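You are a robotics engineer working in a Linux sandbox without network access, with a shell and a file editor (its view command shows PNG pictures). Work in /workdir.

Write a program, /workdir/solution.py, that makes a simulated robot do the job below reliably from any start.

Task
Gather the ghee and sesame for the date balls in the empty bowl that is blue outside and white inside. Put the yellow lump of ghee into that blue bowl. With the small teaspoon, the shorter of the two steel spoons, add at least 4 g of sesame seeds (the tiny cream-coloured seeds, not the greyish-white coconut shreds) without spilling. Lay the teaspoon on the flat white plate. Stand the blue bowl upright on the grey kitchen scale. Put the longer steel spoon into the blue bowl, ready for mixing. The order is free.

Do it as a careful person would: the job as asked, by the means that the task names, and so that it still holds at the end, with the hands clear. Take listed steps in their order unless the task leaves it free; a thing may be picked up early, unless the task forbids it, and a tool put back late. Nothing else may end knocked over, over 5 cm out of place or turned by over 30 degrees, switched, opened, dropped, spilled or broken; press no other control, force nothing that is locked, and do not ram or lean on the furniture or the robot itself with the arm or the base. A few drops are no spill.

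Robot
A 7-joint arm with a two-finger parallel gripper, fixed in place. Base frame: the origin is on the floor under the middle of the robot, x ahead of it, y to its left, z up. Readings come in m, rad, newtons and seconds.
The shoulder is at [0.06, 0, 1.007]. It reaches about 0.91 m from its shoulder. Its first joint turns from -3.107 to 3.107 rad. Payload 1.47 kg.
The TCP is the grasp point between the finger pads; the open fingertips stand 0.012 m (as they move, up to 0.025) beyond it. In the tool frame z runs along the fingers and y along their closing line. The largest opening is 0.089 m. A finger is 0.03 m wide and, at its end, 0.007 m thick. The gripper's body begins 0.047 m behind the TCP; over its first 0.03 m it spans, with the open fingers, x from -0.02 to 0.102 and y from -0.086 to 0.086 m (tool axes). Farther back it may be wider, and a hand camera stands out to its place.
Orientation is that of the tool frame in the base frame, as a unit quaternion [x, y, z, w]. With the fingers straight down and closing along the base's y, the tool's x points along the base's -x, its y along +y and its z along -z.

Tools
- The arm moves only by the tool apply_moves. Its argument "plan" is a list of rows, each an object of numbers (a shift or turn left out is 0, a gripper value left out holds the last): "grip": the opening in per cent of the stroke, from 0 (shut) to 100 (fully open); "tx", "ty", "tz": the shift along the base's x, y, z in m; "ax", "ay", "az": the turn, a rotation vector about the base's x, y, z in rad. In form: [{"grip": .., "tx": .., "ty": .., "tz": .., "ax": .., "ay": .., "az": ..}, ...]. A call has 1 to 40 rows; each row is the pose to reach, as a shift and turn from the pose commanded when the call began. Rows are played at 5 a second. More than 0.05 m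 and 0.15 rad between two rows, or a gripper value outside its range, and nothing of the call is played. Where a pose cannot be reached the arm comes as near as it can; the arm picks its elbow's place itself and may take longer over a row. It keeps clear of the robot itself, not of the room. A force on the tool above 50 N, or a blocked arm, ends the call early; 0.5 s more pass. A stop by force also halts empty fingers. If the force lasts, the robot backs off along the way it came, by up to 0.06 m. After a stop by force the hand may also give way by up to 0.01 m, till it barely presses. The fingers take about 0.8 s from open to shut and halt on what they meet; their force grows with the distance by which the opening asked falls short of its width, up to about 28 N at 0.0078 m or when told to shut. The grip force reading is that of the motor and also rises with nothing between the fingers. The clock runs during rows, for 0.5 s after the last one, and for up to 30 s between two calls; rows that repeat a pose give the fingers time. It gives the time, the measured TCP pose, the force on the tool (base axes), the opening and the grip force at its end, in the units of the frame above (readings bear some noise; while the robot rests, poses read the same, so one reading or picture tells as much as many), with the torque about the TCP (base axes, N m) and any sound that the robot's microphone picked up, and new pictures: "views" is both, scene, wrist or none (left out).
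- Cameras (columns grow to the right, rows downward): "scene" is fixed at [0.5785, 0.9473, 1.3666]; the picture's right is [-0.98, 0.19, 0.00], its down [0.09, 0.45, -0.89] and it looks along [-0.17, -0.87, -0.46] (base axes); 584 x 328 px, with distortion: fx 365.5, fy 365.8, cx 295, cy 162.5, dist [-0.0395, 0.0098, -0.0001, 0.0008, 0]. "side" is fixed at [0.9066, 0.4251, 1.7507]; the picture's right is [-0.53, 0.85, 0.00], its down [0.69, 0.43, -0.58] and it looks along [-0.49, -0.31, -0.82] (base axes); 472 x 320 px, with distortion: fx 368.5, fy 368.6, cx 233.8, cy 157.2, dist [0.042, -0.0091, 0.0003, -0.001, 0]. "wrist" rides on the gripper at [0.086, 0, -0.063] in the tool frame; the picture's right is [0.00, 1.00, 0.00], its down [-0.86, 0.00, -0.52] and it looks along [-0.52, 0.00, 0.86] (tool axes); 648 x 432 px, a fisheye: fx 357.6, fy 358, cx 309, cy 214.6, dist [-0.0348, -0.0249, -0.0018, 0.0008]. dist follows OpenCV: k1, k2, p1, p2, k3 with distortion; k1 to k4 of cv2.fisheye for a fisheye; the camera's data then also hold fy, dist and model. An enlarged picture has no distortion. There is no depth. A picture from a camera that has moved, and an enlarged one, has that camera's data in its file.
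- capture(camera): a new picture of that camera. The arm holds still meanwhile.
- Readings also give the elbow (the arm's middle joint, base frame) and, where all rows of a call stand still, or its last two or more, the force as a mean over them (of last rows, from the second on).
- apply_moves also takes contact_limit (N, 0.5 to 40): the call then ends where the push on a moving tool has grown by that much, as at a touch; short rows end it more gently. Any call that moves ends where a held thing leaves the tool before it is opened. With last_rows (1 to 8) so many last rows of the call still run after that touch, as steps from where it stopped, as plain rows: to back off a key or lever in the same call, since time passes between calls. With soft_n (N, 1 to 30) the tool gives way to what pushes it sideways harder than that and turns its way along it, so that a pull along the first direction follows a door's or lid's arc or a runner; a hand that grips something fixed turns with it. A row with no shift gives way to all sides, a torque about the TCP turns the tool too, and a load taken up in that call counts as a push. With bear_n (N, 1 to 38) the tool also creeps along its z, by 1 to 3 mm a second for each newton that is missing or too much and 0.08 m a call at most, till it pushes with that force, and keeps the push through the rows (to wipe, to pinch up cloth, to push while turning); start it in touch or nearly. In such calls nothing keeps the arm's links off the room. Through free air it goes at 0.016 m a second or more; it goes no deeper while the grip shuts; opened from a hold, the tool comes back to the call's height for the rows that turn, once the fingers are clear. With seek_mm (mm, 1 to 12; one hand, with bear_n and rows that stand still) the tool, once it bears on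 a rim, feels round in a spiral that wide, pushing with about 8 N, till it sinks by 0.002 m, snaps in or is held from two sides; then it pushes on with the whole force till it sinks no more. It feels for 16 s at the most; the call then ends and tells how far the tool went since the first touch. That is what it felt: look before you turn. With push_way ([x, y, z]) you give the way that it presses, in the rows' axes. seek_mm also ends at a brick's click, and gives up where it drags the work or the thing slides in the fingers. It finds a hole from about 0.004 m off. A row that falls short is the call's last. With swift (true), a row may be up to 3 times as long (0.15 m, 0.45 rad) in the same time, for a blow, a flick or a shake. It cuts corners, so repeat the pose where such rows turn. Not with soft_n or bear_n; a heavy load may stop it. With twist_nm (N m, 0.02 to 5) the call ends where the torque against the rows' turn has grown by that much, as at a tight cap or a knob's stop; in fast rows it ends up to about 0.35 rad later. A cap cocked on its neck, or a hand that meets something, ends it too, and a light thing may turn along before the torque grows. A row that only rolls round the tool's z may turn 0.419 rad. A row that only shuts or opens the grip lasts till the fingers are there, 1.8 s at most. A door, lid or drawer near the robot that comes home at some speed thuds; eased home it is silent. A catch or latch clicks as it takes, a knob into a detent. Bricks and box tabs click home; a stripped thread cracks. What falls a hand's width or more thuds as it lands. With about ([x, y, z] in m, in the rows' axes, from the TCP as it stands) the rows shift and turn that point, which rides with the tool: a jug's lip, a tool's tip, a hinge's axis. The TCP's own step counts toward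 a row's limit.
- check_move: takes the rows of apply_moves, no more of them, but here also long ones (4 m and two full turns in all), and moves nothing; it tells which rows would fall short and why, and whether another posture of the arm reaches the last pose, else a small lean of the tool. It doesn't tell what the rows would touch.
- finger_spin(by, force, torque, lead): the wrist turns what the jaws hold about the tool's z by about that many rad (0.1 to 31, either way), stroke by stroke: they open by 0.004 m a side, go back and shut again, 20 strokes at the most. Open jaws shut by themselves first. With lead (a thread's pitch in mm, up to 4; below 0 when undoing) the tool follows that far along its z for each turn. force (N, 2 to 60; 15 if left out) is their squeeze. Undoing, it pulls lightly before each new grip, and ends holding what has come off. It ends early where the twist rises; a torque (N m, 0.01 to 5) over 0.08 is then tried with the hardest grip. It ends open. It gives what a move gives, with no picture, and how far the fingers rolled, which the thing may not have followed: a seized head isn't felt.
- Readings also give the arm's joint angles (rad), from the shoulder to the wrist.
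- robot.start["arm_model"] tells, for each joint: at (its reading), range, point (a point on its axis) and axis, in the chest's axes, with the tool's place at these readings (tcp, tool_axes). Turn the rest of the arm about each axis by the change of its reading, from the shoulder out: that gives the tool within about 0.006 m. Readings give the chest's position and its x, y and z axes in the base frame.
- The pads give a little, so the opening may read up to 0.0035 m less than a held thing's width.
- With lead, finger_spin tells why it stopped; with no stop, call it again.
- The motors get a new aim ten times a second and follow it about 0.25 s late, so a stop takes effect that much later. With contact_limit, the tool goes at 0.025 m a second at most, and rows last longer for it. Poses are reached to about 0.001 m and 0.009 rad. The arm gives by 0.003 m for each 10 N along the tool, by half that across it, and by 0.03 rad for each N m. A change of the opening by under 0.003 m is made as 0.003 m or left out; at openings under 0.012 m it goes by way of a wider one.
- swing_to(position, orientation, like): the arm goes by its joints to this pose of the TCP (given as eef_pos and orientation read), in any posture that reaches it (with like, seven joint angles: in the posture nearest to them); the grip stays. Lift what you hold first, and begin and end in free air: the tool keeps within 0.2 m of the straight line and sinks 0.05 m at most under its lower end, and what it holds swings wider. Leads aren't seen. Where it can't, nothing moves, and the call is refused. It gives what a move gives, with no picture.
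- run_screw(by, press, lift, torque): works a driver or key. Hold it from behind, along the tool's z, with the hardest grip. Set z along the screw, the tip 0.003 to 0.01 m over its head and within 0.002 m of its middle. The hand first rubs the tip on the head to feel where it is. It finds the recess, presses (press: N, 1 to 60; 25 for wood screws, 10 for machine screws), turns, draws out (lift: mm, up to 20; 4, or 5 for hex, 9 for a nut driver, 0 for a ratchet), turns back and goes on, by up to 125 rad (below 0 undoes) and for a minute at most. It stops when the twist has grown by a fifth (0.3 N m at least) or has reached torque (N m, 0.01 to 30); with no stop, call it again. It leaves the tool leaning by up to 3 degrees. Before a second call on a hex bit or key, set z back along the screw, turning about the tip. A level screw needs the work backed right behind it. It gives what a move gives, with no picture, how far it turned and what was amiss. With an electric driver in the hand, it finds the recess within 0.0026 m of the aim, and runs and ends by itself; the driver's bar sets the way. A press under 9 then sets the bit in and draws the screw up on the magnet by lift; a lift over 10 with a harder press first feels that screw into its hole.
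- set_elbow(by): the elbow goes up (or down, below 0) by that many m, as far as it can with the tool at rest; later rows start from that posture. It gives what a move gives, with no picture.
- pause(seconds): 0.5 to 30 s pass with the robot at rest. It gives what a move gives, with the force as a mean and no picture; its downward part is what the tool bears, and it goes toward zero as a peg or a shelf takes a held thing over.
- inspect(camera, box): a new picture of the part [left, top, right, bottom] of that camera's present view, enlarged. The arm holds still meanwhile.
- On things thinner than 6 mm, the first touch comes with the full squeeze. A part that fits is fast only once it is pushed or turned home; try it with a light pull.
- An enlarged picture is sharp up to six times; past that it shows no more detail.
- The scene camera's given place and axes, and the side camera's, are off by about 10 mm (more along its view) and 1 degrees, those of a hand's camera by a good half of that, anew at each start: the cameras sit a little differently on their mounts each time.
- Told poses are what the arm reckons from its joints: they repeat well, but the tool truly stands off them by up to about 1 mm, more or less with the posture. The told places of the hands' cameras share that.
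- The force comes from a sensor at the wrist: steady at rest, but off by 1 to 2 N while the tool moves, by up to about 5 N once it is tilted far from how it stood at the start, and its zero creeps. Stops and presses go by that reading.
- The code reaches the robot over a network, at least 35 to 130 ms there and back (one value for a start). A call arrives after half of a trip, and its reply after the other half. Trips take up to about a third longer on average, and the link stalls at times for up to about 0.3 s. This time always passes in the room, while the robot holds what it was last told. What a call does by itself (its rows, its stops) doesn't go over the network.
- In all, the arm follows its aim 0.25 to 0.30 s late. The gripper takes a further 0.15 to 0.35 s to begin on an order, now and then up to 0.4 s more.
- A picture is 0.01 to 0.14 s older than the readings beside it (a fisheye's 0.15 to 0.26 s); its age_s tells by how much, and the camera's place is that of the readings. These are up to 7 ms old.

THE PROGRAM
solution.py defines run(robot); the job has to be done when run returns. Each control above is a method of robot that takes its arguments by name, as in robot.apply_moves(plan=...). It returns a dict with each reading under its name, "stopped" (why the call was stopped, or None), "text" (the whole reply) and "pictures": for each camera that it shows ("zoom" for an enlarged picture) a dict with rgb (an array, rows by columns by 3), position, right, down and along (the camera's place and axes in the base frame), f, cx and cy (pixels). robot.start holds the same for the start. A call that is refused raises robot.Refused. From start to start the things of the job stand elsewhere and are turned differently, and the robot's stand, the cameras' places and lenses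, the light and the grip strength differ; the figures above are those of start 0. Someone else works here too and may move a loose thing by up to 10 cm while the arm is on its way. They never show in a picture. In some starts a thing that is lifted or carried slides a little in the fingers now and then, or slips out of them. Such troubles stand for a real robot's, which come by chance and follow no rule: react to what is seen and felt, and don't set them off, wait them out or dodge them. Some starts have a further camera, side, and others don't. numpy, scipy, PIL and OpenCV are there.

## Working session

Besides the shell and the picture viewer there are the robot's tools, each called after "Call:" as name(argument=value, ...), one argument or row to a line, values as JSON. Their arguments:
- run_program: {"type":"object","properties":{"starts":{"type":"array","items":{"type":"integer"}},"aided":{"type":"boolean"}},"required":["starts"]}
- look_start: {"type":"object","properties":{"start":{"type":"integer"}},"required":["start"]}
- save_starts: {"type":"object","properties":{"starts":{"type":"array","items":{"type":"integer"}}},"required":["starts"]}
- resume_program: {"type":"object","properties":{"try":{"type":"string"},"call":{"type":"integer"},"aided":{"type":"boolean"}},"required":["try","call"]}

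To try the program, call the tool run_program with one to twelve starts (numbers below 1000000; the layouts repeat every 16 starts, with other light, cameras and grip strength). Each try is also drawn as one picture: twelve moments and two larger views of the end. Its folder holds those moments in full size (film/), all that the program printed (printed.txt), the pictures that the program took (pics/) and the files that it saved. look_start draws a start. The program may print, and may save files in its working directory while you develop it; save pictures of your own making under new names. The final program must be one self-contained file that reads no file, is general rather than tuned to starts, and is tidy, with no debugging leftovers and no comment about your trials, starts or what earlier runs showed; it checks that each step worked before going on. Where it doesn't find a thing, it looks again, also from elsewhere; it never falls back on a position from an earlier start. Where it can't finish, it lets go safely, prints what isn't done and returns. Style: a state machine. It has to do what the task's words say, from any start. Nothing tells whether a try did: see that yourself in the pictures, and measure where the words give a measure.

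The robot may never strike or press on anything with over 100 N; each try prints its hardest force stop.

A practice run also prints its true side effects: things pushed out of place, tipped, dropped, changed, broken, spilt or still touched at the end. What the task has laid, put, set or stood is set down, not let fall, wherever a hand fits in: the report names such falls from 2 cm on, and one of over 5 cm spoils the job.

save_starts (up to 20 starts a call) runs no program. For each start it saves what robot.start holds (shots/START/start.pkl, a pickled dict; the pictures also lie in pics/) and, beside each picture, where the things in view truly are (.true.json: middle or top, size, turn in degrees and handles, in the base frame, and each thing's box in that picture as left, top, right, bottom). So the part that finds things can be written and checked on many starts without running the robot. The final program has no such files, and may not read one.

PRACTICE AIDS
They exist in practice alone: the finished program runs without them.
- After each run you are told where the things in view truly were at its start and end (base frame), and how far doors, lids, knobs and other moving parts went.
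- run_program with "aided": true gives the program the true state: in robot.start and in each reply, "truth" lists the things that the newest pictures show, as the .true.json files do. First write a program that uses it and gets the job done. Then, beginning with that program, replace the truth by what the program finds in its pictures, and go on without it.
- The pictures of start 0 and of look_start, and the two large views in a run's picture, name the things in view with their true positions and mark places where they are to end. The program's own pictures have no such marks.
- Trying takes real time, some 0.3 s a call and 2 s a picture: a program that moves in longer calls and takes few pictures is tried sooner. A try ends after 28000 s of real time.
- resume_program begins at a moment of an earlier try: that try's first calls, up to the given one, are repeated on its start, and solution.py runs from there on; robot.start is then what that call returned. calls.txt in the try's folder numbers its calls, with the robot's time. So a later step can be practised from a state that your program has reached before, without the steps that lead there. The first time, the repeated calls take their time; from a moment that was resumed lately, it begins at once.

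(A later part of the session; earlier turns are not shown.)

View /workdir/v/m.jpg

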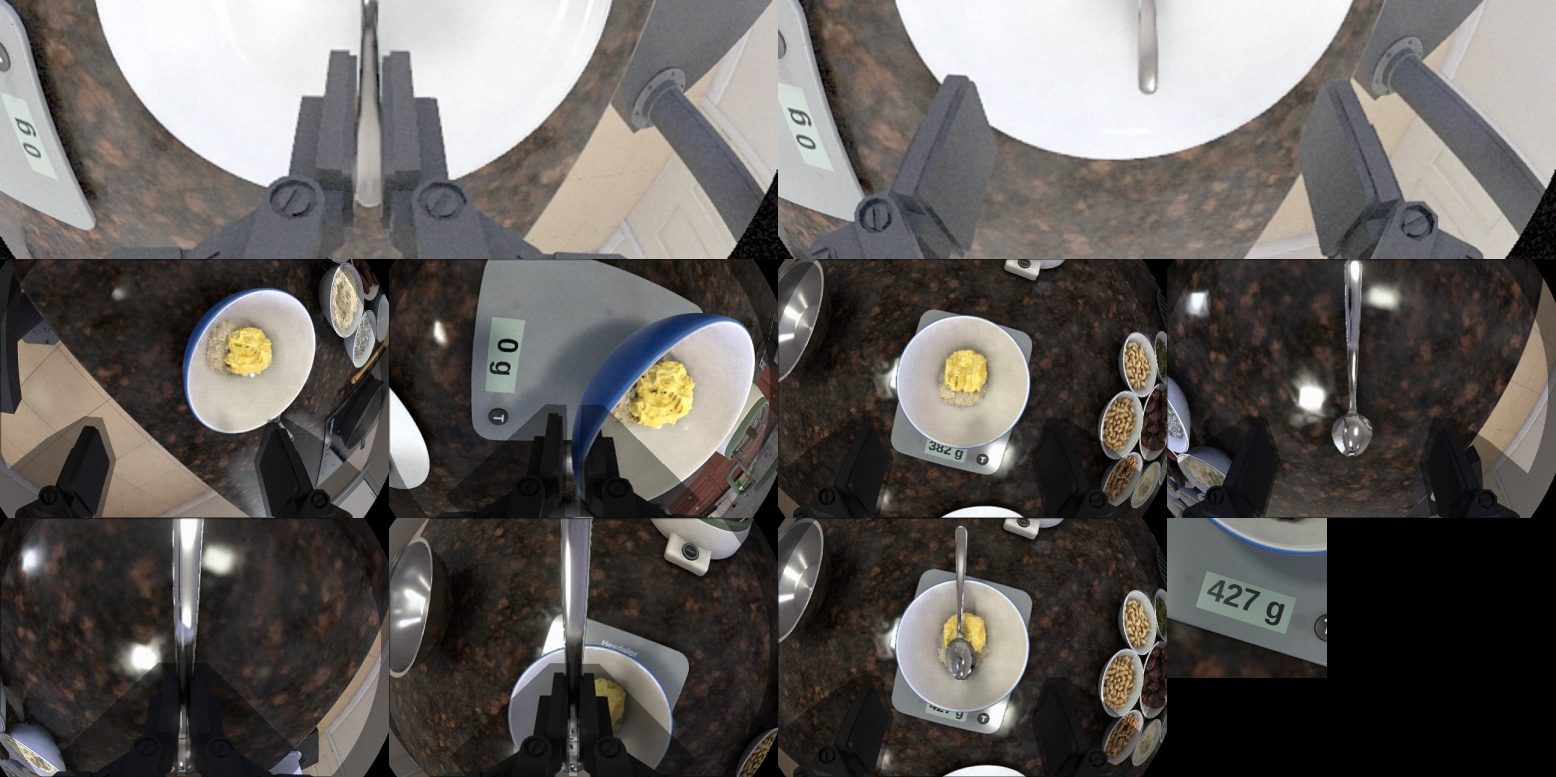

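```bash
cd /workdir && wc -l dev/src/*.py && cat dev/src/00_head.py dev/src/10_geometry.py dev/src/20_arm.py
```

```text
   29 dev/src/00_head.py
  103 dev/src/10_geometry.py
  180 dev/src/20_arm.py
  137 dev/src/30_view.py
   94 dev/src/40_outline.py
  204 dev/src/50_things.py
  130 dev/src/60_kitchen.py
  186 dev/src/70_hand.py
  349 dev/src/80_job.py
 1412 total
"""Gather ghee and sesame in the blue bowl, stand it on the scale and add the mixing spoon.

The job is a state machine (class Job). Every state looks with the hand camera, acts, checks
the result and names the next state. Lengths are in metres and angles in radians; poses are
4 x 4 matrices in the robot's base frame.
"""
import itertools
import math
from collections import Counter, namedtuple

import cv2
import numpy as np
from scipy.fft import fft2, ifft2
from scipy.optimize import least_squares
from scipy.spatial.transform import Rotation

COUNTER = 0.900

# The hand, in the tool frame.
STROKE = 0.0889
FINGER_HALF_WIDTH = 0.015

UP = np.array([0.0, 0.0, 1.0])


class Trouble(Exception):
    """A step did not go as planned; the state machine decides what follows."""


# ---------------------------------------------------------------- geometry

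def wrap(angle):
    return (angle + math.pi) % (2 * math.pi) - math.pi


def heading(angle):
    return np.array([math.cos(angle), math.sin(angle), 0.0])


def bearing(vector):
    return math.atan2(vector[1], vector[0])


def apart(a, b):
    """Distance between two points as seen from above."""
    return math.hypot(a[0] - b[0], a[1] - b[1])


def at_height(point, z):
    return np.array([point[0], point[1], z])


def rotation(vector):
    return cv2.Rodrigues(np.asarray(vector, float))[0]


def rotation_vector(matrix):
    return Rotation.from_matrix(matrix).as_rotvec()


def attitude(yaw, pitch=0.0, roll=0.0):
    """Axes with x toward the yaw, dipped by the pitch and then rolled about x."""
    return rotation([0, 0, yaw]) @ rotation([0, pitch, 0]) @ rotation([roll, 0, 0])


def pose_of(position, axes):
    pose = np.eye(4)
    pose[:3, :3], pose[:3, 3] = axes, position
    return pose


def shifted(pose, shift):
    return pose_of(pose[:3, 3] + shift, pose[:3, :3])


def drawn_back(pose, distance):
    """The tool's pose moved back along its fingers."""
    return shifted(pose, -distance * pose[:3, 2])


def inverse(pose):
    return np.linalg.inv(pose)


def transform(pose, points):
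    return np.asarray(points) @ pose[:3, :3].T + pose[:3, 3]


def pose_error(a, b):
    """Distance and angle between two poses."""
    turn = rotation_vector(a[:3, :3] @ b[:3, :3].T)
    return np.linalg.norm(a[:3, 3] - b[:3, 3]), np.linalg.norm(turn)


FINGERS_DOWN = np.diag([1.0, -1.0, -1.0])


def hand_axes(facing, pitch=0.0, roll=0.0):
    """Tool axes with the camera's side toward `facing`.

    A positive pitch swings the fingertips toward that side, a positive roll to its left.
    """
    return attitude(facing, -pitch, roll) @ FINGERS_DOWN


def hand_angles(axes):
    """The facing, pitch and roll that give these tool axes."""
    facing, pitch, roll = Rotation.from_matrix(axes @ FINGERS_DOWN).as_euler("ZYX")
    return np.array([facing, -pitch, roll])


def finger_reach(gap):
    """How far the fingertips stand beyond the TCP; they swing on links of 55 mm."""
    return math.sqrt(0.055 ** 2 - (gap / 2 - 0.009) ** 2) - 0.030


def finger_points(gap, margin=0.0):
    """Corners of each of the two fingers in the tool frame."""
    tip, half = finger_reach(gap) + margin, FINGER_HALF_WIDTH + margin
    profile = ((-margin, tip), (0.007 + margin, tip), (0.022 + margin, -0.005),
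               (0.040 + margin, -0.035), (-margin, -0.035))
    return np.array([[(x, side * (gap / 2 + y), z) for x in (-half, 0, half) for y, z in profile]
                     for side in (-1, 1)])


def hand_points(gap):
    """Points on the fingers and on the underside of the hand, in the tool frame."""
    body = [(x, y, -0.047) for x in np.linspace(-0.02, 0.102, 5)
            for y in np.linspace(-1, 1, 5) * (0.075 if x < 0.03 else 0.04)]
    return np.vstack([*finger_points(gap), body])


# ---------------------------------------------------------------- the arm

class Kinematics:
    """Tells which poses the arm reaches with its elbow up and its joints off their ends."""

    FREE = [0, 1, 3, 4, 5, 6]
    LOW = np.array([-1.2, -1.5, 0.0, 0.70, -2.2, 0.20, -2.80])
    HIGH = np.array([1.7, 1.6, 0.0, 2.88, 2.2, 2.90, 2.80])

    def __init__(self, start):
        model = start["arm_model"]
        chest = pose_of(start["chest position"], np.array(start["chest axes"]).T)
        self.zero = np.array(model["at"])
        self.points = transform(chest, model["point"])
        axes = np.array(model["axis"]) @ chest[:3, :3].T
        self.axes = axes / np.linalg.norm(axes, axis=1, keepdims=True)
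        tool_axes = Rotation.from_matrix(np.array(model["tool_axes"]).T).as_matrix()
        self.tool = chest @ pose_of(model["tcp"], tool_axes)
        self.shoulder = self.points[0]

    def azimuth(self, point):
        return bearing(np.asarray(point) - self.shoulder)

    def forward(self, joints):
        """The tool's pose and its Jacobian."""
        link, points, axes = np.eye(4), [], []
        for point, axis, angle in zip(self.points, self.axes, joints - self.zero):
            points.append(transform(link, point))
            axes.append(link[:3, :3] @ axis)
            turn = rotation(axis * angle)
            link = link @ pose_of(point - turn @ point, turn)
        tool = link @ self.tool
        return tool, np.vstack([np.cross(axes, tool[:3, 3] - points).T, np.transpose(axes)])

    def solve(self, pose):
        """Joint angles for a pose, or None where it is out of comfortable reach."""
        wrist = transform(pose, [0, 0, -0.25])
        if np.linalg.norm(wrist - self.shoulder) > 0.73:
            return None
        azimuth = self.azimuth(wrist)
        twist = wrap(azimuth - hand_angles(pose[:3, :3])[0])
        joints = np.array([azimuth, 0.2, 0.0, 1.6, 0.0, 1.2, twist])
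        for _ in range(25):
            tool, jacobian = self.forward(joints)
            turn = cv2.Rodrigues(pose[:3, :3] @ tool[:3, :3].T)[0].ravel()
            error = np.r_[pose[:3, 3] - tool[:3, 3], turn]
            if np.abs(error).max() < 3e-4:
                joints[6] = wrap(joints[6])
                return joints if np.all((joints >= self.LOW) & (joints <= self.HIGH)) else None
            free = jacobian[:, self.FREE]
            step = free.T @ np.linalg.solve(free @ free.T + 1e-5 * np.eye(6), error)
            joints[self.FREE] += step * min(1.0, 0.5 / np.abs(step).max())
            joints[3] = max(joints[3], 0.5)
        return None

    def reaches(self, *poses):
        return all(self.solve(pose) is not None for pose in poses)

    def between(self, start, end, fraction):
        """A pose on the way, with the hand turning round the side on which the wrist can."""
        a, b = hand_angles(start[:3, :3]), hand_angles(end[:3, :3])
        for angles, pose in ((a, start), (b, end)):
            azimuth = self.azimuth(pose[:3, 3])
            angles[0] = azimuth + wrap(angles[0] - azimuth)
        if abs(wrap(b[0] - a[0])) < 0.3:
            b[0] = a[0] + wrap(b[0] - a[0])
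        position = start[:3, 3] + fraction * (end[:3, 3] - start[:3, 3])
        return pose_of(position, hand_axes(*(a + fraction * (b - a))))

    def passes(self, *poses):
        """Whether the arm can go through these poses one after the other."""
        return self.reaches(*poses) and all(
            self.reaches(self.between(a, b, fraction))
            for a, b in zip(poses, poses[1:]) if pose_error(a, b)[0] + pose_error(a, b)[1] > 0.25
            for fraction in (0.25, 0.5, 0.75))

    def raised(self, pose, z):
        """The pose lifted to at least this height and drawn in as far as the reach asks."""
        position = at_height(pose[:3, 3], max(z, pose[2, 3]))
        inward = -heading(self.azimuth(position))
        for distance in np.arange(0.0, 0.3, 0.015):
            candidate = pose_of(position + distance * inward, pose[:3, :3])
            if self.reaches(candidate):
                return candidate
        return pose_of(position, pose[:3, :3])


class Arm:
    """Motions in absolute poses on top of the robot's relative rows."""

    ROW_TIME = 0.2
    SWING_HEIGHT = COUNTER + 0.19

    def __init__(self, robot):
        self.robot = robot
        self.reading = robot.start
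        self.kin = Kinematics(robot.start)

    @property
    def pose(self):
        axes = Rotation.from_quat(self.reading["orientation"]).as_matrix()
        return pose_of(self.reading["eef_pos"], axes)

    @property
    def position(self):
        return np.array(self.reading["eef_pos"])

    @property
    def gap(self):
        return self.reading["finger_gap"]

    @property
    def squeeze(self):
        return self.reading["grip_force"]

    def play(self, poses, gap=None, **options):
        """Play one row for each pose. Returns why the motion was stopped, or None."""
        for first in range(0, len(poses), 40):
            origin, rows = self.pose, []
            for pose in poses[first:first + 40]:
                values = np.r_[pose[:3, 3] - origin[:3, 3],
                               rotation_vector(pose[:3, :3] @ origin[:3, :3].T)]
                rows.append(dict(zip(("tx", "ty", "tz", "ax", "ay", "az"), map(float, values))))
                if gap is not None:
                    rows[-1]["grip"] = float(np.clip(100 * gap / STROKE, 0, 100))
            self.reading = self.robot.apply_moves(plan=rows, **options)
            if self.reading["stopped"]:
                return self.reading["stopped"]
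        return None

    def rows(self, waypoints, speed, turn_speed):
        """Poses for the rows of one smooth motion from here through the waypoints."""
        samples = [self.pose]
        for end in waypoints:
            start = samples[-1]
            samples += [self.kin.between(start, end, f) for f in np.linspace(0, 1, 9)[1:]]
        steps = np.array([pose_error(a, b) for a, b in zip(samples, samples[1:])])
        clock = np.r_[0, np.cumsum(np.max(steps / [speed, turn_speed], axis=1) + 1e-6)]
        count = math.ceil(clock[-1] / self.ROW_TIME) + 2
        pace = np.minimum(np.minimum(np.arange(1, count + 1), np.arange(count, 0, -1)), 3)
        index = np.interp(np.cumsum(pace) / pace.sum() * clock[-1], clock, np.arange(len(clock)))
        whole = np.minimum(index.astype(int), len(samples) - 2)
        return [self.kin.between(samples[k], samples[k + 1], i - k) for k, i in zip(whole, index)]

    def move(self, *waypoints, speed=0.2, turn_speed=0.65, gap=None):
        """Go through free air; a stop or a miss of the last pose is trouble."""
        rows = self.rows(waypoints, speed, turn_speed)
        stopped = self.play(rows + rows[-1:], gap)
        if stopped:
            raise Trouble(stopped)
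        distance, angle = pose_error(self.pose, waypoints[-1])
        if distance > 0.008 or angle > 0.05:
            raise Trouble("the arm fell short of its aim")

    def feel(self, *waypoints, force=3.0, speed=0.025):
        """Go slowly and stop at a touch. Returns whether something was touched."""
        stopped = self.play(self.rows(waypoints, speed, 0.25), contact_limit=force)
        if stopped and "left the tool" in stopped:
            raise Trouble(stopped)
        return bool(stopped)

    def grip(self, gap):
        self.play([self.pose] * 2, gap)

    def travel(self, pose, gap=None):
        """Bring the empty hand to a pose by way of the free air above the things."""
        if self.position[2] < self.SWING_HEIGHT - 0.01:
            self.play(self.rows([self.kin.raised(self.pose, self.SWING_HEIGHT)], 0.2, 0.65))
        above = self.kin.raised(pose, self.SWING_HEIGHT)
        joints = self.kin.solve(above)
        if joints is None:
            raise Trouble("the place is out of reach")
        self.reading = self.robot.swing_to(
            position=above[:3, 3].tolist(), like=joints.tolist(),
            orientation=Rotation.from_matrix(above[:3, :3]).as_quat().tolist())
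        if self.reading["stopped"]:
            raise Trouble(self.reading["stopped"])
        self.move(pose, gap=gap)
```

```bash
cd /workdir && cat dev/src/30_view.py dev/src/40_outline.py
```

```text
# ---------------------------------------------------------------- pictures

def slope_of(image, blur):
    smooth = cv2.GaussianBlur(image, (0, 0), blur)
    return np.dstack(np.gradient(smooth)[::-1]) * np.float32(blur + 0.5)


def lookup(image, pixels):
    grid = pixels.astype(np.float32).reshape(-1, pixels.shape[-2], 2)
    values = cv2.remap(image, grid, None, cv2.INTER_LINEAR)
    return values.reshape(pixels.shape[:-1] + image.shape[2:])


class View:
    """One picture of the hand camera; maps between points in the room and its pixels."""

    def __init__(self, picture, hand, gap, mount=np.eye(4), cast=np.ones(3)):
        self.picture, self.hand, self.gap = picture, hand, gap
        self.rgb = (picture["rgb"] / cast).astype(np.float32)
        axes = np.column_stack([picture[name] for name in ("right", "down", "along")])
        self.told = pose_of(picture["position"], Rotation.from_matrix(axes).as_matrix())
        self.pose = self.told @ mount
        self.focal = np.array([picture["f"], picture.get("fy", picture["f"])])
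        self.centre = np.array([picture["cx"], picture["cy"]])
        self.fisheye = picture.get("model") == "fisheye"
        self.shade = np.log(self.rgb.mean(axis=2) + 25)
        self.clear = self.clear_pixels()
        for finger in finger_points(gap, margin=0.002):
            self.hide(transform(hand, finger))
        self.slopes = {blur: slope_of(self.shade, blur) for blur in (0.8, 2.0)}

    def project(self, points):
        local = (np.asarray(points) - self.pose[:3, 3]) @ self.pose[:3, :3]
        across = np.linalg.norm(local[..., :2], axis=-1) + 1e-9
        angle = np.minimum(np.arctan2(across, local[..., 2]), 1.3)
        if self.fisheye:
            radius = angle * np.polyval(np.r_[self.picture["dist"][::-1], 1], angle ** 2)
        else:
            radius = np.tan(angle)
        return self.centre + self.focal * local[..., :2] * (radius / across)[..., None]

    def clear_pixels(self):
        """Where the picture shows the room rather than its own border or the lens's."""
        clear = np.zeros(self.shade.shape, np.float32)
        cv2.circle(clear, tuple(self.centre.astype(int)), int(0.92 * self.focal[0]), 1, -1)
        return cv2.erode(clear, np.ones((5, 5)), borderValue=0)

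    def hide(self, points):
        """Pass over the part of the picture that a body round these points covers."""
        pixels = np.clip(self.project(points), -4000, 4000).astype(np.int32)
        cv2.fillConvexPoly(self.clear, cv2.convexHull(pixels), 0)

    def sample(self, image, points):
        """The image's values where these points of the room appear."""
        return lookup(image, self.project(points))

    def sees(self, points):
        return self.sample(self.clear, points) > 0.99

    def colours(self, points):
        """The colours of those points that are in view."""
        return self.sample(self.rgb, points)[self.sees(points)]


class Grid:
    """A level square of points; sampling a view on it gives a picture from straight above."""

    def __init__(self, centre, half, step):
        self.step = step
        offsets = step * np.arange(-round(half / step), round(half / step) + 1)
        x, y = np.meshgrid(offsets, offsets)
        self.points = np.asarray(centre) + np.dstack([x, y, np.zeros_like(x)])


def calibrate(views):
    """The camera's true seat on the hand: the one that makes the views agree on the worktop."""
    centre = np.mean([view.pose[:3, 3] for view in views], axis=0)
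    grid = Grid(at_height(centre, COUNTER), 0.5, 0.0015)
    maps = []
    for view in views:
        shade = view.sample(view.shade, grid.points)
        bright = cv2.dilate(cv2.GaussianBlur(shade, (0, 0), 2), np.ones((7, 7))) > math.log(125)
        steep = np.linalg.norm(grid.points - view.pose[:3, 3], axis=2) < 1.45 * (
            view.pose[2, 3] - COUNTER)
        grain = cv2.GaussianBlur(shade, (0, 0), 1) - cv2.GaussianBlur(shade, (0, 0), 6)
        maps.append((grain, view.sees(grid.points) & steep & ~bright))
    size, play, matches = 13, 13, []
    for a, b in itertools.combinations(range(len(views)), 2):
        shared = cv2.erode((maps[a][1] & maps[b][1]).astype(np.uint8),
                           np.ones((2 * size + 1,) * 2), borderValue=0)
        for row, column in 18 * np.argwhere(shared[::18, ::18]):
            if min(row, column) < size + play or max(row, column) >= len(shared) - size - play:
                continue
            patch = maps[a][0][row - size:row + size + 1, column - size:column + size + 1]
            field = maps[b][0][row - size - play:row + size + play + 1,
                               column - size - play:column + size + play + 1]
            likeness = cv2.matchTemplate(field, patch, cv2.TM_CCOEFF_NORMED)
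            _, best, _, (x, y) = cv2.minMaxLoc(likeness)
            if best > 0.6 and 0 < min(x, y) and max(x, y) < 2 * play:
                shift = [x - play + peak_offset(likeness[y, x - 1:x + 2]),
                         y - play + peak_offset(likeness[y - 1:y + 2, x]), 0]
                point = grid.points[row, column]
                matches.append(((views[a], point), (views[b], point + grid.step * np.array(shift))))
    if len(matches) < 30:
        return None
    told = np.array([[view.told for view, _ in match] for match in matches])
    rays = np.array([[(point - view.pose[:3, 3]) @ view.pose[:3, :3] for view, point in match]
                     for match in matches])

    def mount(values):
        return pose_of(values[:3], rotation(values[3:]))

    def residuals(values):
        cameras = told @ mount(values)
        way = np.einsum("...ij,...j", cameras[..., :3, :3], rays)
        hits = cameras[..., :3, 3] + way * ((COUNTER - cameras[..., 2, 3]) / way[..., 2])[..., None]
        prior = values / [0.03, 0.03, 0.03, 0.05, 0.05, 0.05]
        return np.r_[(hits[:, 0] - hits[:, 1])[:, :2].ravel() / 0.0006, prior]

    fit = least_squares(residuals, np.zeros(6), loss="soft_l1", x_scale=0.01)
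    fit = least_squares(residuals, fit.x, loss="cauchy", x_scale=0.01)
    return mount(fit.x) if np.mean(np.abs(fit.fun) < 2) > 0.6 else None


def peak_offset(three):
    """Where a parabola through three neighbouring values has its top."""
    return 0.5 * (three[0] - three[2]) / min(three[0] - 2 * three[1] + three[2], -1e-9)


def colour_cast(views):
    """How the camera shows white, taken from the lightest surfaces that are not burnt out."""
    colours = np.vstack([view.rgb[::3, ::3].reshape(-1, 3) for view in views])
    colours = colours[colours.max(axis=1) < 245]
    white = np.median(colours[colours.min(axis=1) > np.percentile(colours.min(axis=1), 96)], axis=0)
    return white / white.mean()


# ---------------------------------------------------------------- outlines

Sighting = namedtuple("Sighting", "pose score")


class Outline:
    """The edge of a thing in its own frame, run round anticlockwise as seen from above.

    `lighter` tells that the thing is lighter than what lies round it, `least` how much of
    the edge has to be in view for a full score.
    """

    def __init__(self, corners, turns=1, lighter=True, least=0.5, count=120):
        corners = np.vstack([corners, corners[:1]])
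        length = np.r_[0, np.cumsum(np.linalg.norm(np.diff(corners, axis=0), axis=1))]
        stations = np.linspace(0, length[-1], count, endpoint=False)
        self.points, self.ahead = (
            np.column_stack([np.interp(s % length[-1], length, c) for c in corners.T])
            for s in (stations, stations + 0.001))
        self.turns, self.lighter, self.least = turns, lighter, least

    def evidence(self, view, poses, blur=0.8):
        """For each pose and edge point: how well the picture shows it, and whether it could."""
        turned = np.swapaxes(poses[..., :3, :3], -1, -2)
        pixels, ahead = (view.project(points @ turned + poses[..., None, :3, 3])
                         for points in (self.points, self.ahead))
        along = ahead - pixels
        along /= np.linalg.norm(along, axis=-1, keepdims=True) + 1e-9
        slope = lookup(view.slopes[blur], pixels)
        inward = slope[..., 0] * along[..., 1] - slope[..., 1] * along[..., 0]
        if not self.lighter:
            inward = np.abs(inward) - np.abs(np.sum(slope * along, axis=-1))
        clear = lookup(view.clear, pixels)
        return clear * inward / (np.linalg.norm(slope, axis=-1) + 0.08), clear

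    def score(self, views, poses, blur=0.8):
        """The mean evidence; an edge that is mostly hidden counts for less."""
        shown, clear = np.mean([self.evidence(view, poses, blur) for view in views], axis=0)
        return shown.mean(axis=-1) / np.maximum(clear.mean(axis=-1), self.least)

    def fit(self, views, pose, steps, pivot=np.zeros(3)):
        """Climb to the best pose nearby. Steps: shifts along and turns about the own axes."""
        choices = [(-step, 0, step) if step else (0,) for step in steps]
        moves = np.array(list(itertools.product(*choices)))
        for scale, blur in ((1, 2.0), (0.5, 2.0), (0.25, 0.8), (0.12, 0.8), (0.06, 0.8)):
            nudges = np.tile(np.eye(4), (len(moves), 1, 1))
            nudges[:, :3, :3] = Rotation.from_rotvec(scale * moves[:, 3:]).as_matrix()
            nudges[:, :3, 3] = scale * moves[:, :3] + pivot - nudges[:, :3, :3] @ pivot
            for _ in range(5):
                scores = self.score(views, pose @ nudges, blur)
                if scores.max() <= scores[len(moves) // 2]:
                    break
                pose = pose @ nudges[scores.argmax()]
        return Sighting(pose, float(self.score(views, pose)))

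    def search(self, view, centre, half, count=3):
        """The likeliest level places round a centre, the best first."""
        step, size = 0.002, np.abs(self.points[:, :2]).max()
        grid = Grid(centre + UP * self.points[:, 2].mean(), half + size, step)
        slope = slope_of(view.sample(view.shade, grid.points), 1.0).view(np.complex64)[..., 0]
        field = slope / (np.abs(slope) + 0.08) * view.sees(grid.points)
        power = 1 if self.lighter else 2
        shape = (cv2.getOptimalDFTSize(len(field)),) * 2
        spectrum = fft2(field ** power, shape)
        places = (self.points[:, 0] + 1j * self.points[:, 1]) / step
        inward = 1j * ((self.ahead - self.points) @ [1, 1j, 0]) / 0.001
        best, yaws = np.full(field.shape, -np.inf), np.zeros(field.shape)
        for yaw in np.linspace(0, 2 * math.pi, self.turns, endpoint=False):
            cells = places * np.exp(1j * yaw)
            stencil = np.zeros(shape, np.complex64)
            np.add.at(stencil, (np.rint(cells.imag).astype(int), np.rint(cells.real).astype(int)),
                      (inward * np.exp(1j * yaw)) ** power)
            match = ifft2(spectrum * fft2(stencil).conj()).real[:len(field), :len(field)]
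            yaws[match > best] = yaw
            best = np.maximum(best, match)
        best[np.abs(grid.points - centre)[..., :2].max(axis=2) > half] = -np.inf
        found = []
        for _ in range(count):
            cell = np.unravel_index(best.argmax(), best.shape)
            pose = pose_of(at_height(grid.points[cell], centre[2]), attitude(yaws[cell]))
            found.append(self.fit([view], pose, (0.002, 0.002, 0, 0, 0, 0.03 * (self.turns > 1))))
            best[np.linalg.norm(grid.points - grid.points[cell], axis=2) < 0.3 * size] = -np.inf
        return sorted(found, key=lambda sighting: -sighting.score)


def ring(radius, height, count=72):
    angles = np.linspace(0, 2 * math.pi, count, endpoint=False)
    return np.array([radius * heading(angle) + height * UP for angle in angles])


def disc(radius, height):
    return np.vstack([ring(r, height, 48) for r in np.linspace(radius / 8, radius, 8)])
```

```bash
cd /workdir && cat dev/src/50_things.py dev/src/60_kitchen.py
```

```text
# ---------------------------------------------------------------- the things

class Thing:
    """Something on the worktop. Its pose is where it was last seen, or None.

    `find` looks for it round a centre that lies at the height of its foot, `body` holds points
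    on its surface and `clearance` tells how far points keep from it.
    """

    def __init__(self, name):
        self.name, self.pose = name, None

    @property
    def position(self):
        return self.pose[:3, 3]

    def hide_in(self, view, pose):
        view.hide(transform(pose, 1.06 * self.body))

    def find(self, view, centre, half):
        for sighting in self.outline.search(view, centre, half):
            if sighting.score > self.convincing and self.looks_right(view, sighting.pose):
                return sighting
        return None


class Dish(Thing):
    convincing = 0.58

    def __init__(self, name, radius, height, floor):
        super().__init__(name)
        self.radius, self.height, self.floor = radius, height, floor
        self.outline = Outline(ring(radius - 0.0005, height - 0.001), least=0.4)
        self.body = np.vstack([ring(share * radius, level * height, 16)
                               for share, level in ((0.5, 0), (0.7, 0.3), (0.85, 0.52), (1, 1))])

    def clearance(self, points):
        local = points - self.position
        return np.maximum(np.hypot(local[..., 0], local[..., 1]) - self.radius,
                          local[..., 2] - self.height)


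class Plate(Dish):
    def __init__(self):
        super().__init__("plate", 0.100, 0.020, 0.005)

    def looks_right(self, view, pose):
        """White from its brim to well inside."""
        inner, brim = (view.colours(transform(pose, ring(r, 0.012))) for r in (0.055, 0.09))
        return min(len(inner), len(brim)) > 8 and np.median(inner) > 0.7 * np.median(brim) > 60


class BlueBowl(Dish):
    def __init__(self):
        super().__init__("blue bowl", 0.075, 0.068, 0.009)

    def looks_right(self, view, pose):
        """Blue along its rim."""
        rings = transform(pose, [ring(r, self.height) for r in np.arange(0.072, 0.082, 0.001)])
        red, _, blue = np.moveaxis(view.sample(view.rgb, rings), -1, 0)
        blueness = ((blue - red) / (blue + red + 20)).max(axis=0)[view.sees(rings).all(axis=0)]
        return len(blueness) > 8 and np.percentile(blueness, 75) > 0.1


class SmallBowl(Dish):
    SEED_LEVEL = 0.040

    def __init__(self, name, pose=None):
        super().__init__(name, 0.058, 0.049, 0.006)
        self.pose = pose

    def rims(self, view, centre, half):
        return [rim for rim in self.outline.search(view, centre, half, count=9) if rim.score > 0.4]

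    def creaminess(self, view, pose):
        """How warm and grainy the content is; zero unless it is as light as the white rim."""
        surface = transform(pose, disc(0.036, self.SEED_LEVEL))
        content = view.colours(surface)
        rim = view.colours(transform(pose, ring(0.055, self.height - 0.001)))
        if len(content) < 100 or len(rim) < 20:
            return 0.0
        content = content / np.percentile(rim, 80, axis=0)
        if np.percentile(content.mean(axis=1), 30) < 0.8:
            return 0.0
        red, green, blue = np.median(content, axis=0)
        shade = np.log(view.rgb[..., 2] + 20)
        grain = cv2.GaussianBlur(shade, (0, 0), 0.9) - cv2.GaussianBlur(shade, (0, 0), 2.2)
        return (red - blue) / green + 10 * np.median(np.abs(view.sample(grain, surface)))

    def find(self, view, centre, half):
        """The small bowl that holds the sesame; the score tells how creamy its content is."""
        bowls = [Sighting(rim.pose, self.creaminess(view, rim.pose))
                 for rim in self.rims(view, centre, half)]
        return max((bowl for bowl in bowls if bowl.score > 0.08), key=lambda b: b.score, default=None)


class Scale(Thing):
    """Its x runs from the display toward the far end."""

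    HALF = np.array([0.110, 0.085])
    height = 0.018
    PAN = np.array([0.015, 0.0, height])
    convincing = 0.5

    def __init__(self):
        super().__init__("scale")
        corners = ring(0.018, self.height, 32) @ attitude(0.01).T
        corners[:, :2] += np.sign(corners[:, :2]) * (self.HALF - 0.018)
        self.outline = Outline(corners, turns=90, least=0.35, count=160)

    def looks_right(self, view, pose):
        """An even grey inside its edge."""
        top = view.colours(transform(pose, self.outline.points * [0.85, 0.85, 1]))
        return len(top) > 20 and np.ptp(np.median(top, axis=0)) < 0.2 * np.median(top)

    def find(self, view, centre, half):
        sighting = super().find(view, centre, half)
        if sighting is None:
            return None
        poses = [sighting.pose, sighting.pose @ pose_of(np.zeros(3), attitude(math.pi))]
        if self.pose is not None:
            return Sighting(max(poses, key=lambda p: p[:3, 0] @ self.pose[:3, 0]), sighting.score)
        panel = np.array([(x, y, self.height) for x in np.arange(-0.1, -0.06, 0.002)
                          for y in np.arange(-0.065, 0.065, 0.002)])
        ends = [view.colours(transform(pose, panel)) for pose in poses]
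        if min(map(len, ends)) < 0.6 * len(panel):
            return None
        darkest = [np.percentile(end.mean(axis=1), 2) for end in ends]
        return Sighting(poses[np.argmin(darkest)], sighting.score)

    def clearance(self, points):
        local = (points - self.position) @ self.pose[:3, :3]
        return np.maximum((np.abs(local[..., :2]) - self.HALF).max(axis=-1),
                          local[..., 2] - self.height)


class Ghee(Thing):
    RADIUS, HEIGHT = 0.028, 0.033

    def __init__(self):
        super().__init__("ghee")
        self.body = np.vstack([ring(self.RADIUS, 0, 12), ring(self.RADIUS, 0.015, 12),
                               ring(0.6 * self.RADIUS, self.HEIGHT, 12)])

    def find(self, view, centre, half):
        """A round patch of clear yellow and of the lump's size."""
        grid = Grid(centre + UP * self.HEIGHT / 2, half + 2 * self.RADIUS, 0.0015)
        colours = cv2.GaussianBlur(view.sample(view.rgb, grid.points), (0, 0), 1)
        red, green, blue = np.moveaxis(colours + 1, -1, 0)
        yellow = (blue < 0.8 * green) & (green > 0.78 * red) & (green > 80) & view.sees(grid.points)
        yellow = cv2.morphologyEx(yellow.astype(np.uint8), cv2.MORPH_CLOSE, np.ones((3, 3)))
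        yellow = cv2.morphologyEx(yellow, cv2.MORPH_OPEN, np.ones((7, 7)))
        found = []
        for contour in cv2.findContours(yellow, cv2.RETR_EXTERNAL, cv2.CHAIN_APPROX_NONE)[0]:
            patch = cv2.fillConvexPoly(np.zeros_like(yellow), cv2.convexHull(contour), 1) > 0
            size = patch.sum() * grid.step ** 2 / (math.pi * self.RADIUS ** 2)
            middle = at_height(grid.points[patch].mean(axis=0), centre[2])
            pure = np.mean(((blue < 0.68 * green) & (green > 0.87 * red))[patch])
            if 0.5 < size < 1.7 and pure > 0.35 and np.abs(middle - centre).max() < half:
                found.append(Sighting(pose_of(middle, np.eye(3)), min(size, 1 / size)))
        return max(found, key=lambda sighting: sighting.score, default=None)


class Spoon(Thing):
    """Its x runs toward the tip, from the point under its middle where it lies on a top."""

    # Distance from the tip, half width and height of the edge, as shares of the length.
    EDGE = np.array([
        (0.000, 0.025, 0.064), (0.021, 0.054, 0.063), (0.057, 0.079, 0.062), (0.107, 0.098, 0.061),
        (0.164, 0.105, 0.061), (0.214, 0.099, 0.066), (0.264, 0.077, 0.072), (0.300, 0.049, 0.079),
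        (0.321, 0.021, 0.084), (0.386, 0.016, 0.093), (0.460, 0.018, 0.087), (0.604, 0.024, 0.057),
        (0.746, 0.031, 0.029), (0.820, 0.033, 0.016), (0.929, 0.035, 0.014), (0.971, 0.032, 0.018),
        (0.993, 0.018, 0.021), (1.000, 0.004, 0.021)])
    convincing = 0.48

    def __init__(self, name, length, grip_share):
        super().__init__(name)
        self.length, self.other = length, None
        left = length * (self.EDGE * [-1, 1, 1] + [0.5, 0, 0])
        corners = np.vstack([left, left[::-1] * [1, -1, 1]])
        self.outline = Outline(corners, turns=90, lighter=False, least=0.6)
        self.held_outline = Outline(corners, lighter=False, least=0.3, count=200)
        self.tip, self.grip = self.spine(0), self.spine(grip_share)
        self.body = np.vstack([self.outline.points[::4], self.spine(0.18) * [1, 1, 0]])

    def spine(self, share):
        """The point on the middle line at this share of the length from the tip."""
        return self.length * np.array(
            [0.5 - share, 0, np.interp(share, self.EDGE[:, 0], self.EDGE[:, 2])])

    def hide_in(self, view, pose):
        in_head = self.outline.points[:, 0] > self.spine(0.33)[0]
        for part in (in_head, ~in_head):
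            view.hide(transform(pose, self.outline.points[part] * [1.03, 1.2, 1]))

    def looks_right(self, view, pose):
        """Of a steel's grey, and not better explained as the other spoon."""
        handle = view.colours(transform(pose, [self.spine(s) for s in np.linspace(0.1, 0.95, 30)]))
        if len(handle) < 5 or np.ptp(np.median(handle, axis=0)) > 0.4 * np.median(handle):
            return False
        rival = self.other.outline.search(view, pose[:3, 3], 0.04, count=1)[0]
        return rival.score < self.outline.score([view], pose)


# ---------------------------------------------------------------- looking round

class Eye:
    """The hand camera."""

    def __init__(self, arm):
        self.arm = arm
        self.mount, self.cast = np.eye(4), np.ones(3)
        self.seat = inverse(arm.pose) @ self.view(arm.robot.start["pictures"]["wrist"]).pose

    def view(self, picture):
        return View(picture, self.arm.pose, self.arm.gap, self.mount, self.cast)

    def look(self):
        return self.view(self.arm.robot.capture(camera="wrist")["pictures"]["wrist"])

    def look_from_above(self, point, distance, twist=0.0):
        """Take the empty hand to where the camera faces the point, and look."""
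        for pitch in (0.54, 0.35, 0.7, 0.2, 0.85, 1.0):
            axes = hand_axes(self.arm.kin.azimuth(point) + twist, pitch)
            pose = pose_of(point - axes @ (self.seat[:3, 3] + distance * self.seat[:3, 2]), axes)
            if self.arm.kin.reaches(pose):
                self.arm.travel(pose, STROKE)
                break
        return self.look()

    def calibrate(self, views):
        """Learn the camera's seat and colour cast; returns the views set right."""
        mount = calibrate(views)
        if mount is not None:
            self.mount = mount
        self.cast = colour_cast(views)
        return [View(view.picture, view.hand, view.gap, self.mount, self.cast) for view in views]


class Kitchen:
    """What is known of the worktop: where things stand, and what room they leave."""

    # Views over the worktop: azimuth and distance from the shoulder, and the hand's twist.
    NEAR_VIEWS = ((1.0, 0.53, 0.0), (0.65, 0.50, 1.2), (0.3, 0.50, -1.2), (-0.05, 0.55, 0.0))
    FAR_VIEWS = ((-0.45, 0.55, 0.0), (0.05, 0.70, 0.5), (0.5, 0.38, 0.0), (0.5, 0.68, -0.5),
                 (0.9, 0.70, 0.0), (1.3, 0.50, 0.0))

    def __init__(self, eye):
        self.eye = eye
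        self.plate, self.bowl, self.scale, self.ghee = Plate(), BlueBowl(), Scale(), Ghee()
        self.sesame = SmallBowl("sesame")
        self.teaspoon = Spoon("teaspoon", 0.140, grip_share=0.585)
        self.long_spoon = Spoon("long spoon", 0.189, grip_share=0.5)
        self.teaspoon.other, self.long_spoon.other = self.long_spoon, self.teaspoon
        self.other_bowls = []

    def view_over(self, azimuth, distance, twist):
        point = at_height(self.eye.arm.kin.shoulder + distance * heading(azimuth), COUNTER)
        return self.eye.look_from_above(point, 0.42, twist)

    def survey(self):
        """Look over the worktop and note where each thing shows best."""
        views = self.eye.calibrate([self.view_over(*place) for place in self.NEAR_VIEWS])
        for thing in (self.plate, self.scale, self.bowl, self.sesame, self.ghee,
                      self.teaspoon, self.long_spoon):
            sightings = [self.sight(thing, view, view.pose[:3, 3], 0.3) for view in views]
            best = max(filter(None, sightings), key=lambda s: s.score, default=None)
            thing.pose = best.pose if best else None
        for view in views:
            for rim in self.sesame.rims(view, at_height(view.pose[:3, 3], COUNTER), 0.3):
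                if rim.score > 0.6 and all(apart(rim.pose[:3, 3], dish.position) > 0.08
                                           for dish in self.dishes()):
                    self.other_bowls.append(SmallBowl("small bowl", rim.pose))

    def dishes(self):
        dishes = [self.plate, self.bowl, self.sesame] + self.other_bowls
        return [dish for dish in dishes if dish.pose is not None]

    def support(self, thing, point):
        """The height of what the thing would stand on at this point."""
        if isinstance(thing, (Ghee, Spoon)):
            for dish in (self.plate, self.bowl):
                if dish.pose is not None and apart(point, dish.position) < 0.6 * dish.radius:
                    return dish.position[2] + dish.floor
        if thing is not self.scale and self.scale.pose is not None:
            if self.scale.clearance(at_height(point, COUNTER)) < 0:
                return COUNTER + self.scale.height
        return COUNTER

    def sight(self, thing, view, point, half):
        """Find a thing in a view, at the height of what it stands on there."""
        height = self.support(thing, point) if half < 0.2 else COUNTER
        sighting = thing.find(view, at_height(point, height), half)
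        if sighting:
            found = sighting.pose[:3, 3]
            if abs(self.support(thing, found) - height) > 0.002:
                sighting = thing.find(view, at_height(found, self.support(thing, found)), 0.03)
        return sighting

    def spot(self, thing, view, half=0.13):
        """Look for a thing near its last place. Returns whether it was seen."""
        sighting = self.sight(thing, view, thing.position, half)
        if sighting:
            thing.pose = sighting.pose
        return bool(sighting)

    def seek(self, thing):
        """Look for a thing with the empty hand: over its last place, then everywhere."""
        if thing.pose is not None:
            for distance, twist in ((0.30, 0.0), (0.36, 1.0), (0.36, -1.0)):
                view = self.eye.look_from_above(thing.position, distance, twist)
                if self.spot(thing, view, 0.6 * distance):
                    return
        for place in self.NEAR_VIEWS + self.FAR_VIEWS:
            view = self.view_over(*place)
            sighting = self.sight(thing, view, view.pose[:3, 3], 0.3)
            if sighting:
                thing.pose = sighting.pose
                return
        thing.pose = None
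        raise Trouble(f"the {thing.name} is nowhere to be seen")

    def clearance(self, points, spare=()):
        """How far these points keep from the dishes and the scale, but for those spared."""
        things = [t for t in self.dishes() + [self.scale] if t.pose is not None and t not in spare]
        return min((thing.clearance(points).min() for thing in things), default=1.0)

    def trespass(self, points, spare=()):
        """How far a way through these points leads over the dishes."""
        return sum(np.maximum(dish.radius + 0.04 - np.linalg.norm(
            (points - dish.position)[:, :2], axis=1), 0).mean()
            for dish in self.dishes() if dish not in spare)
```

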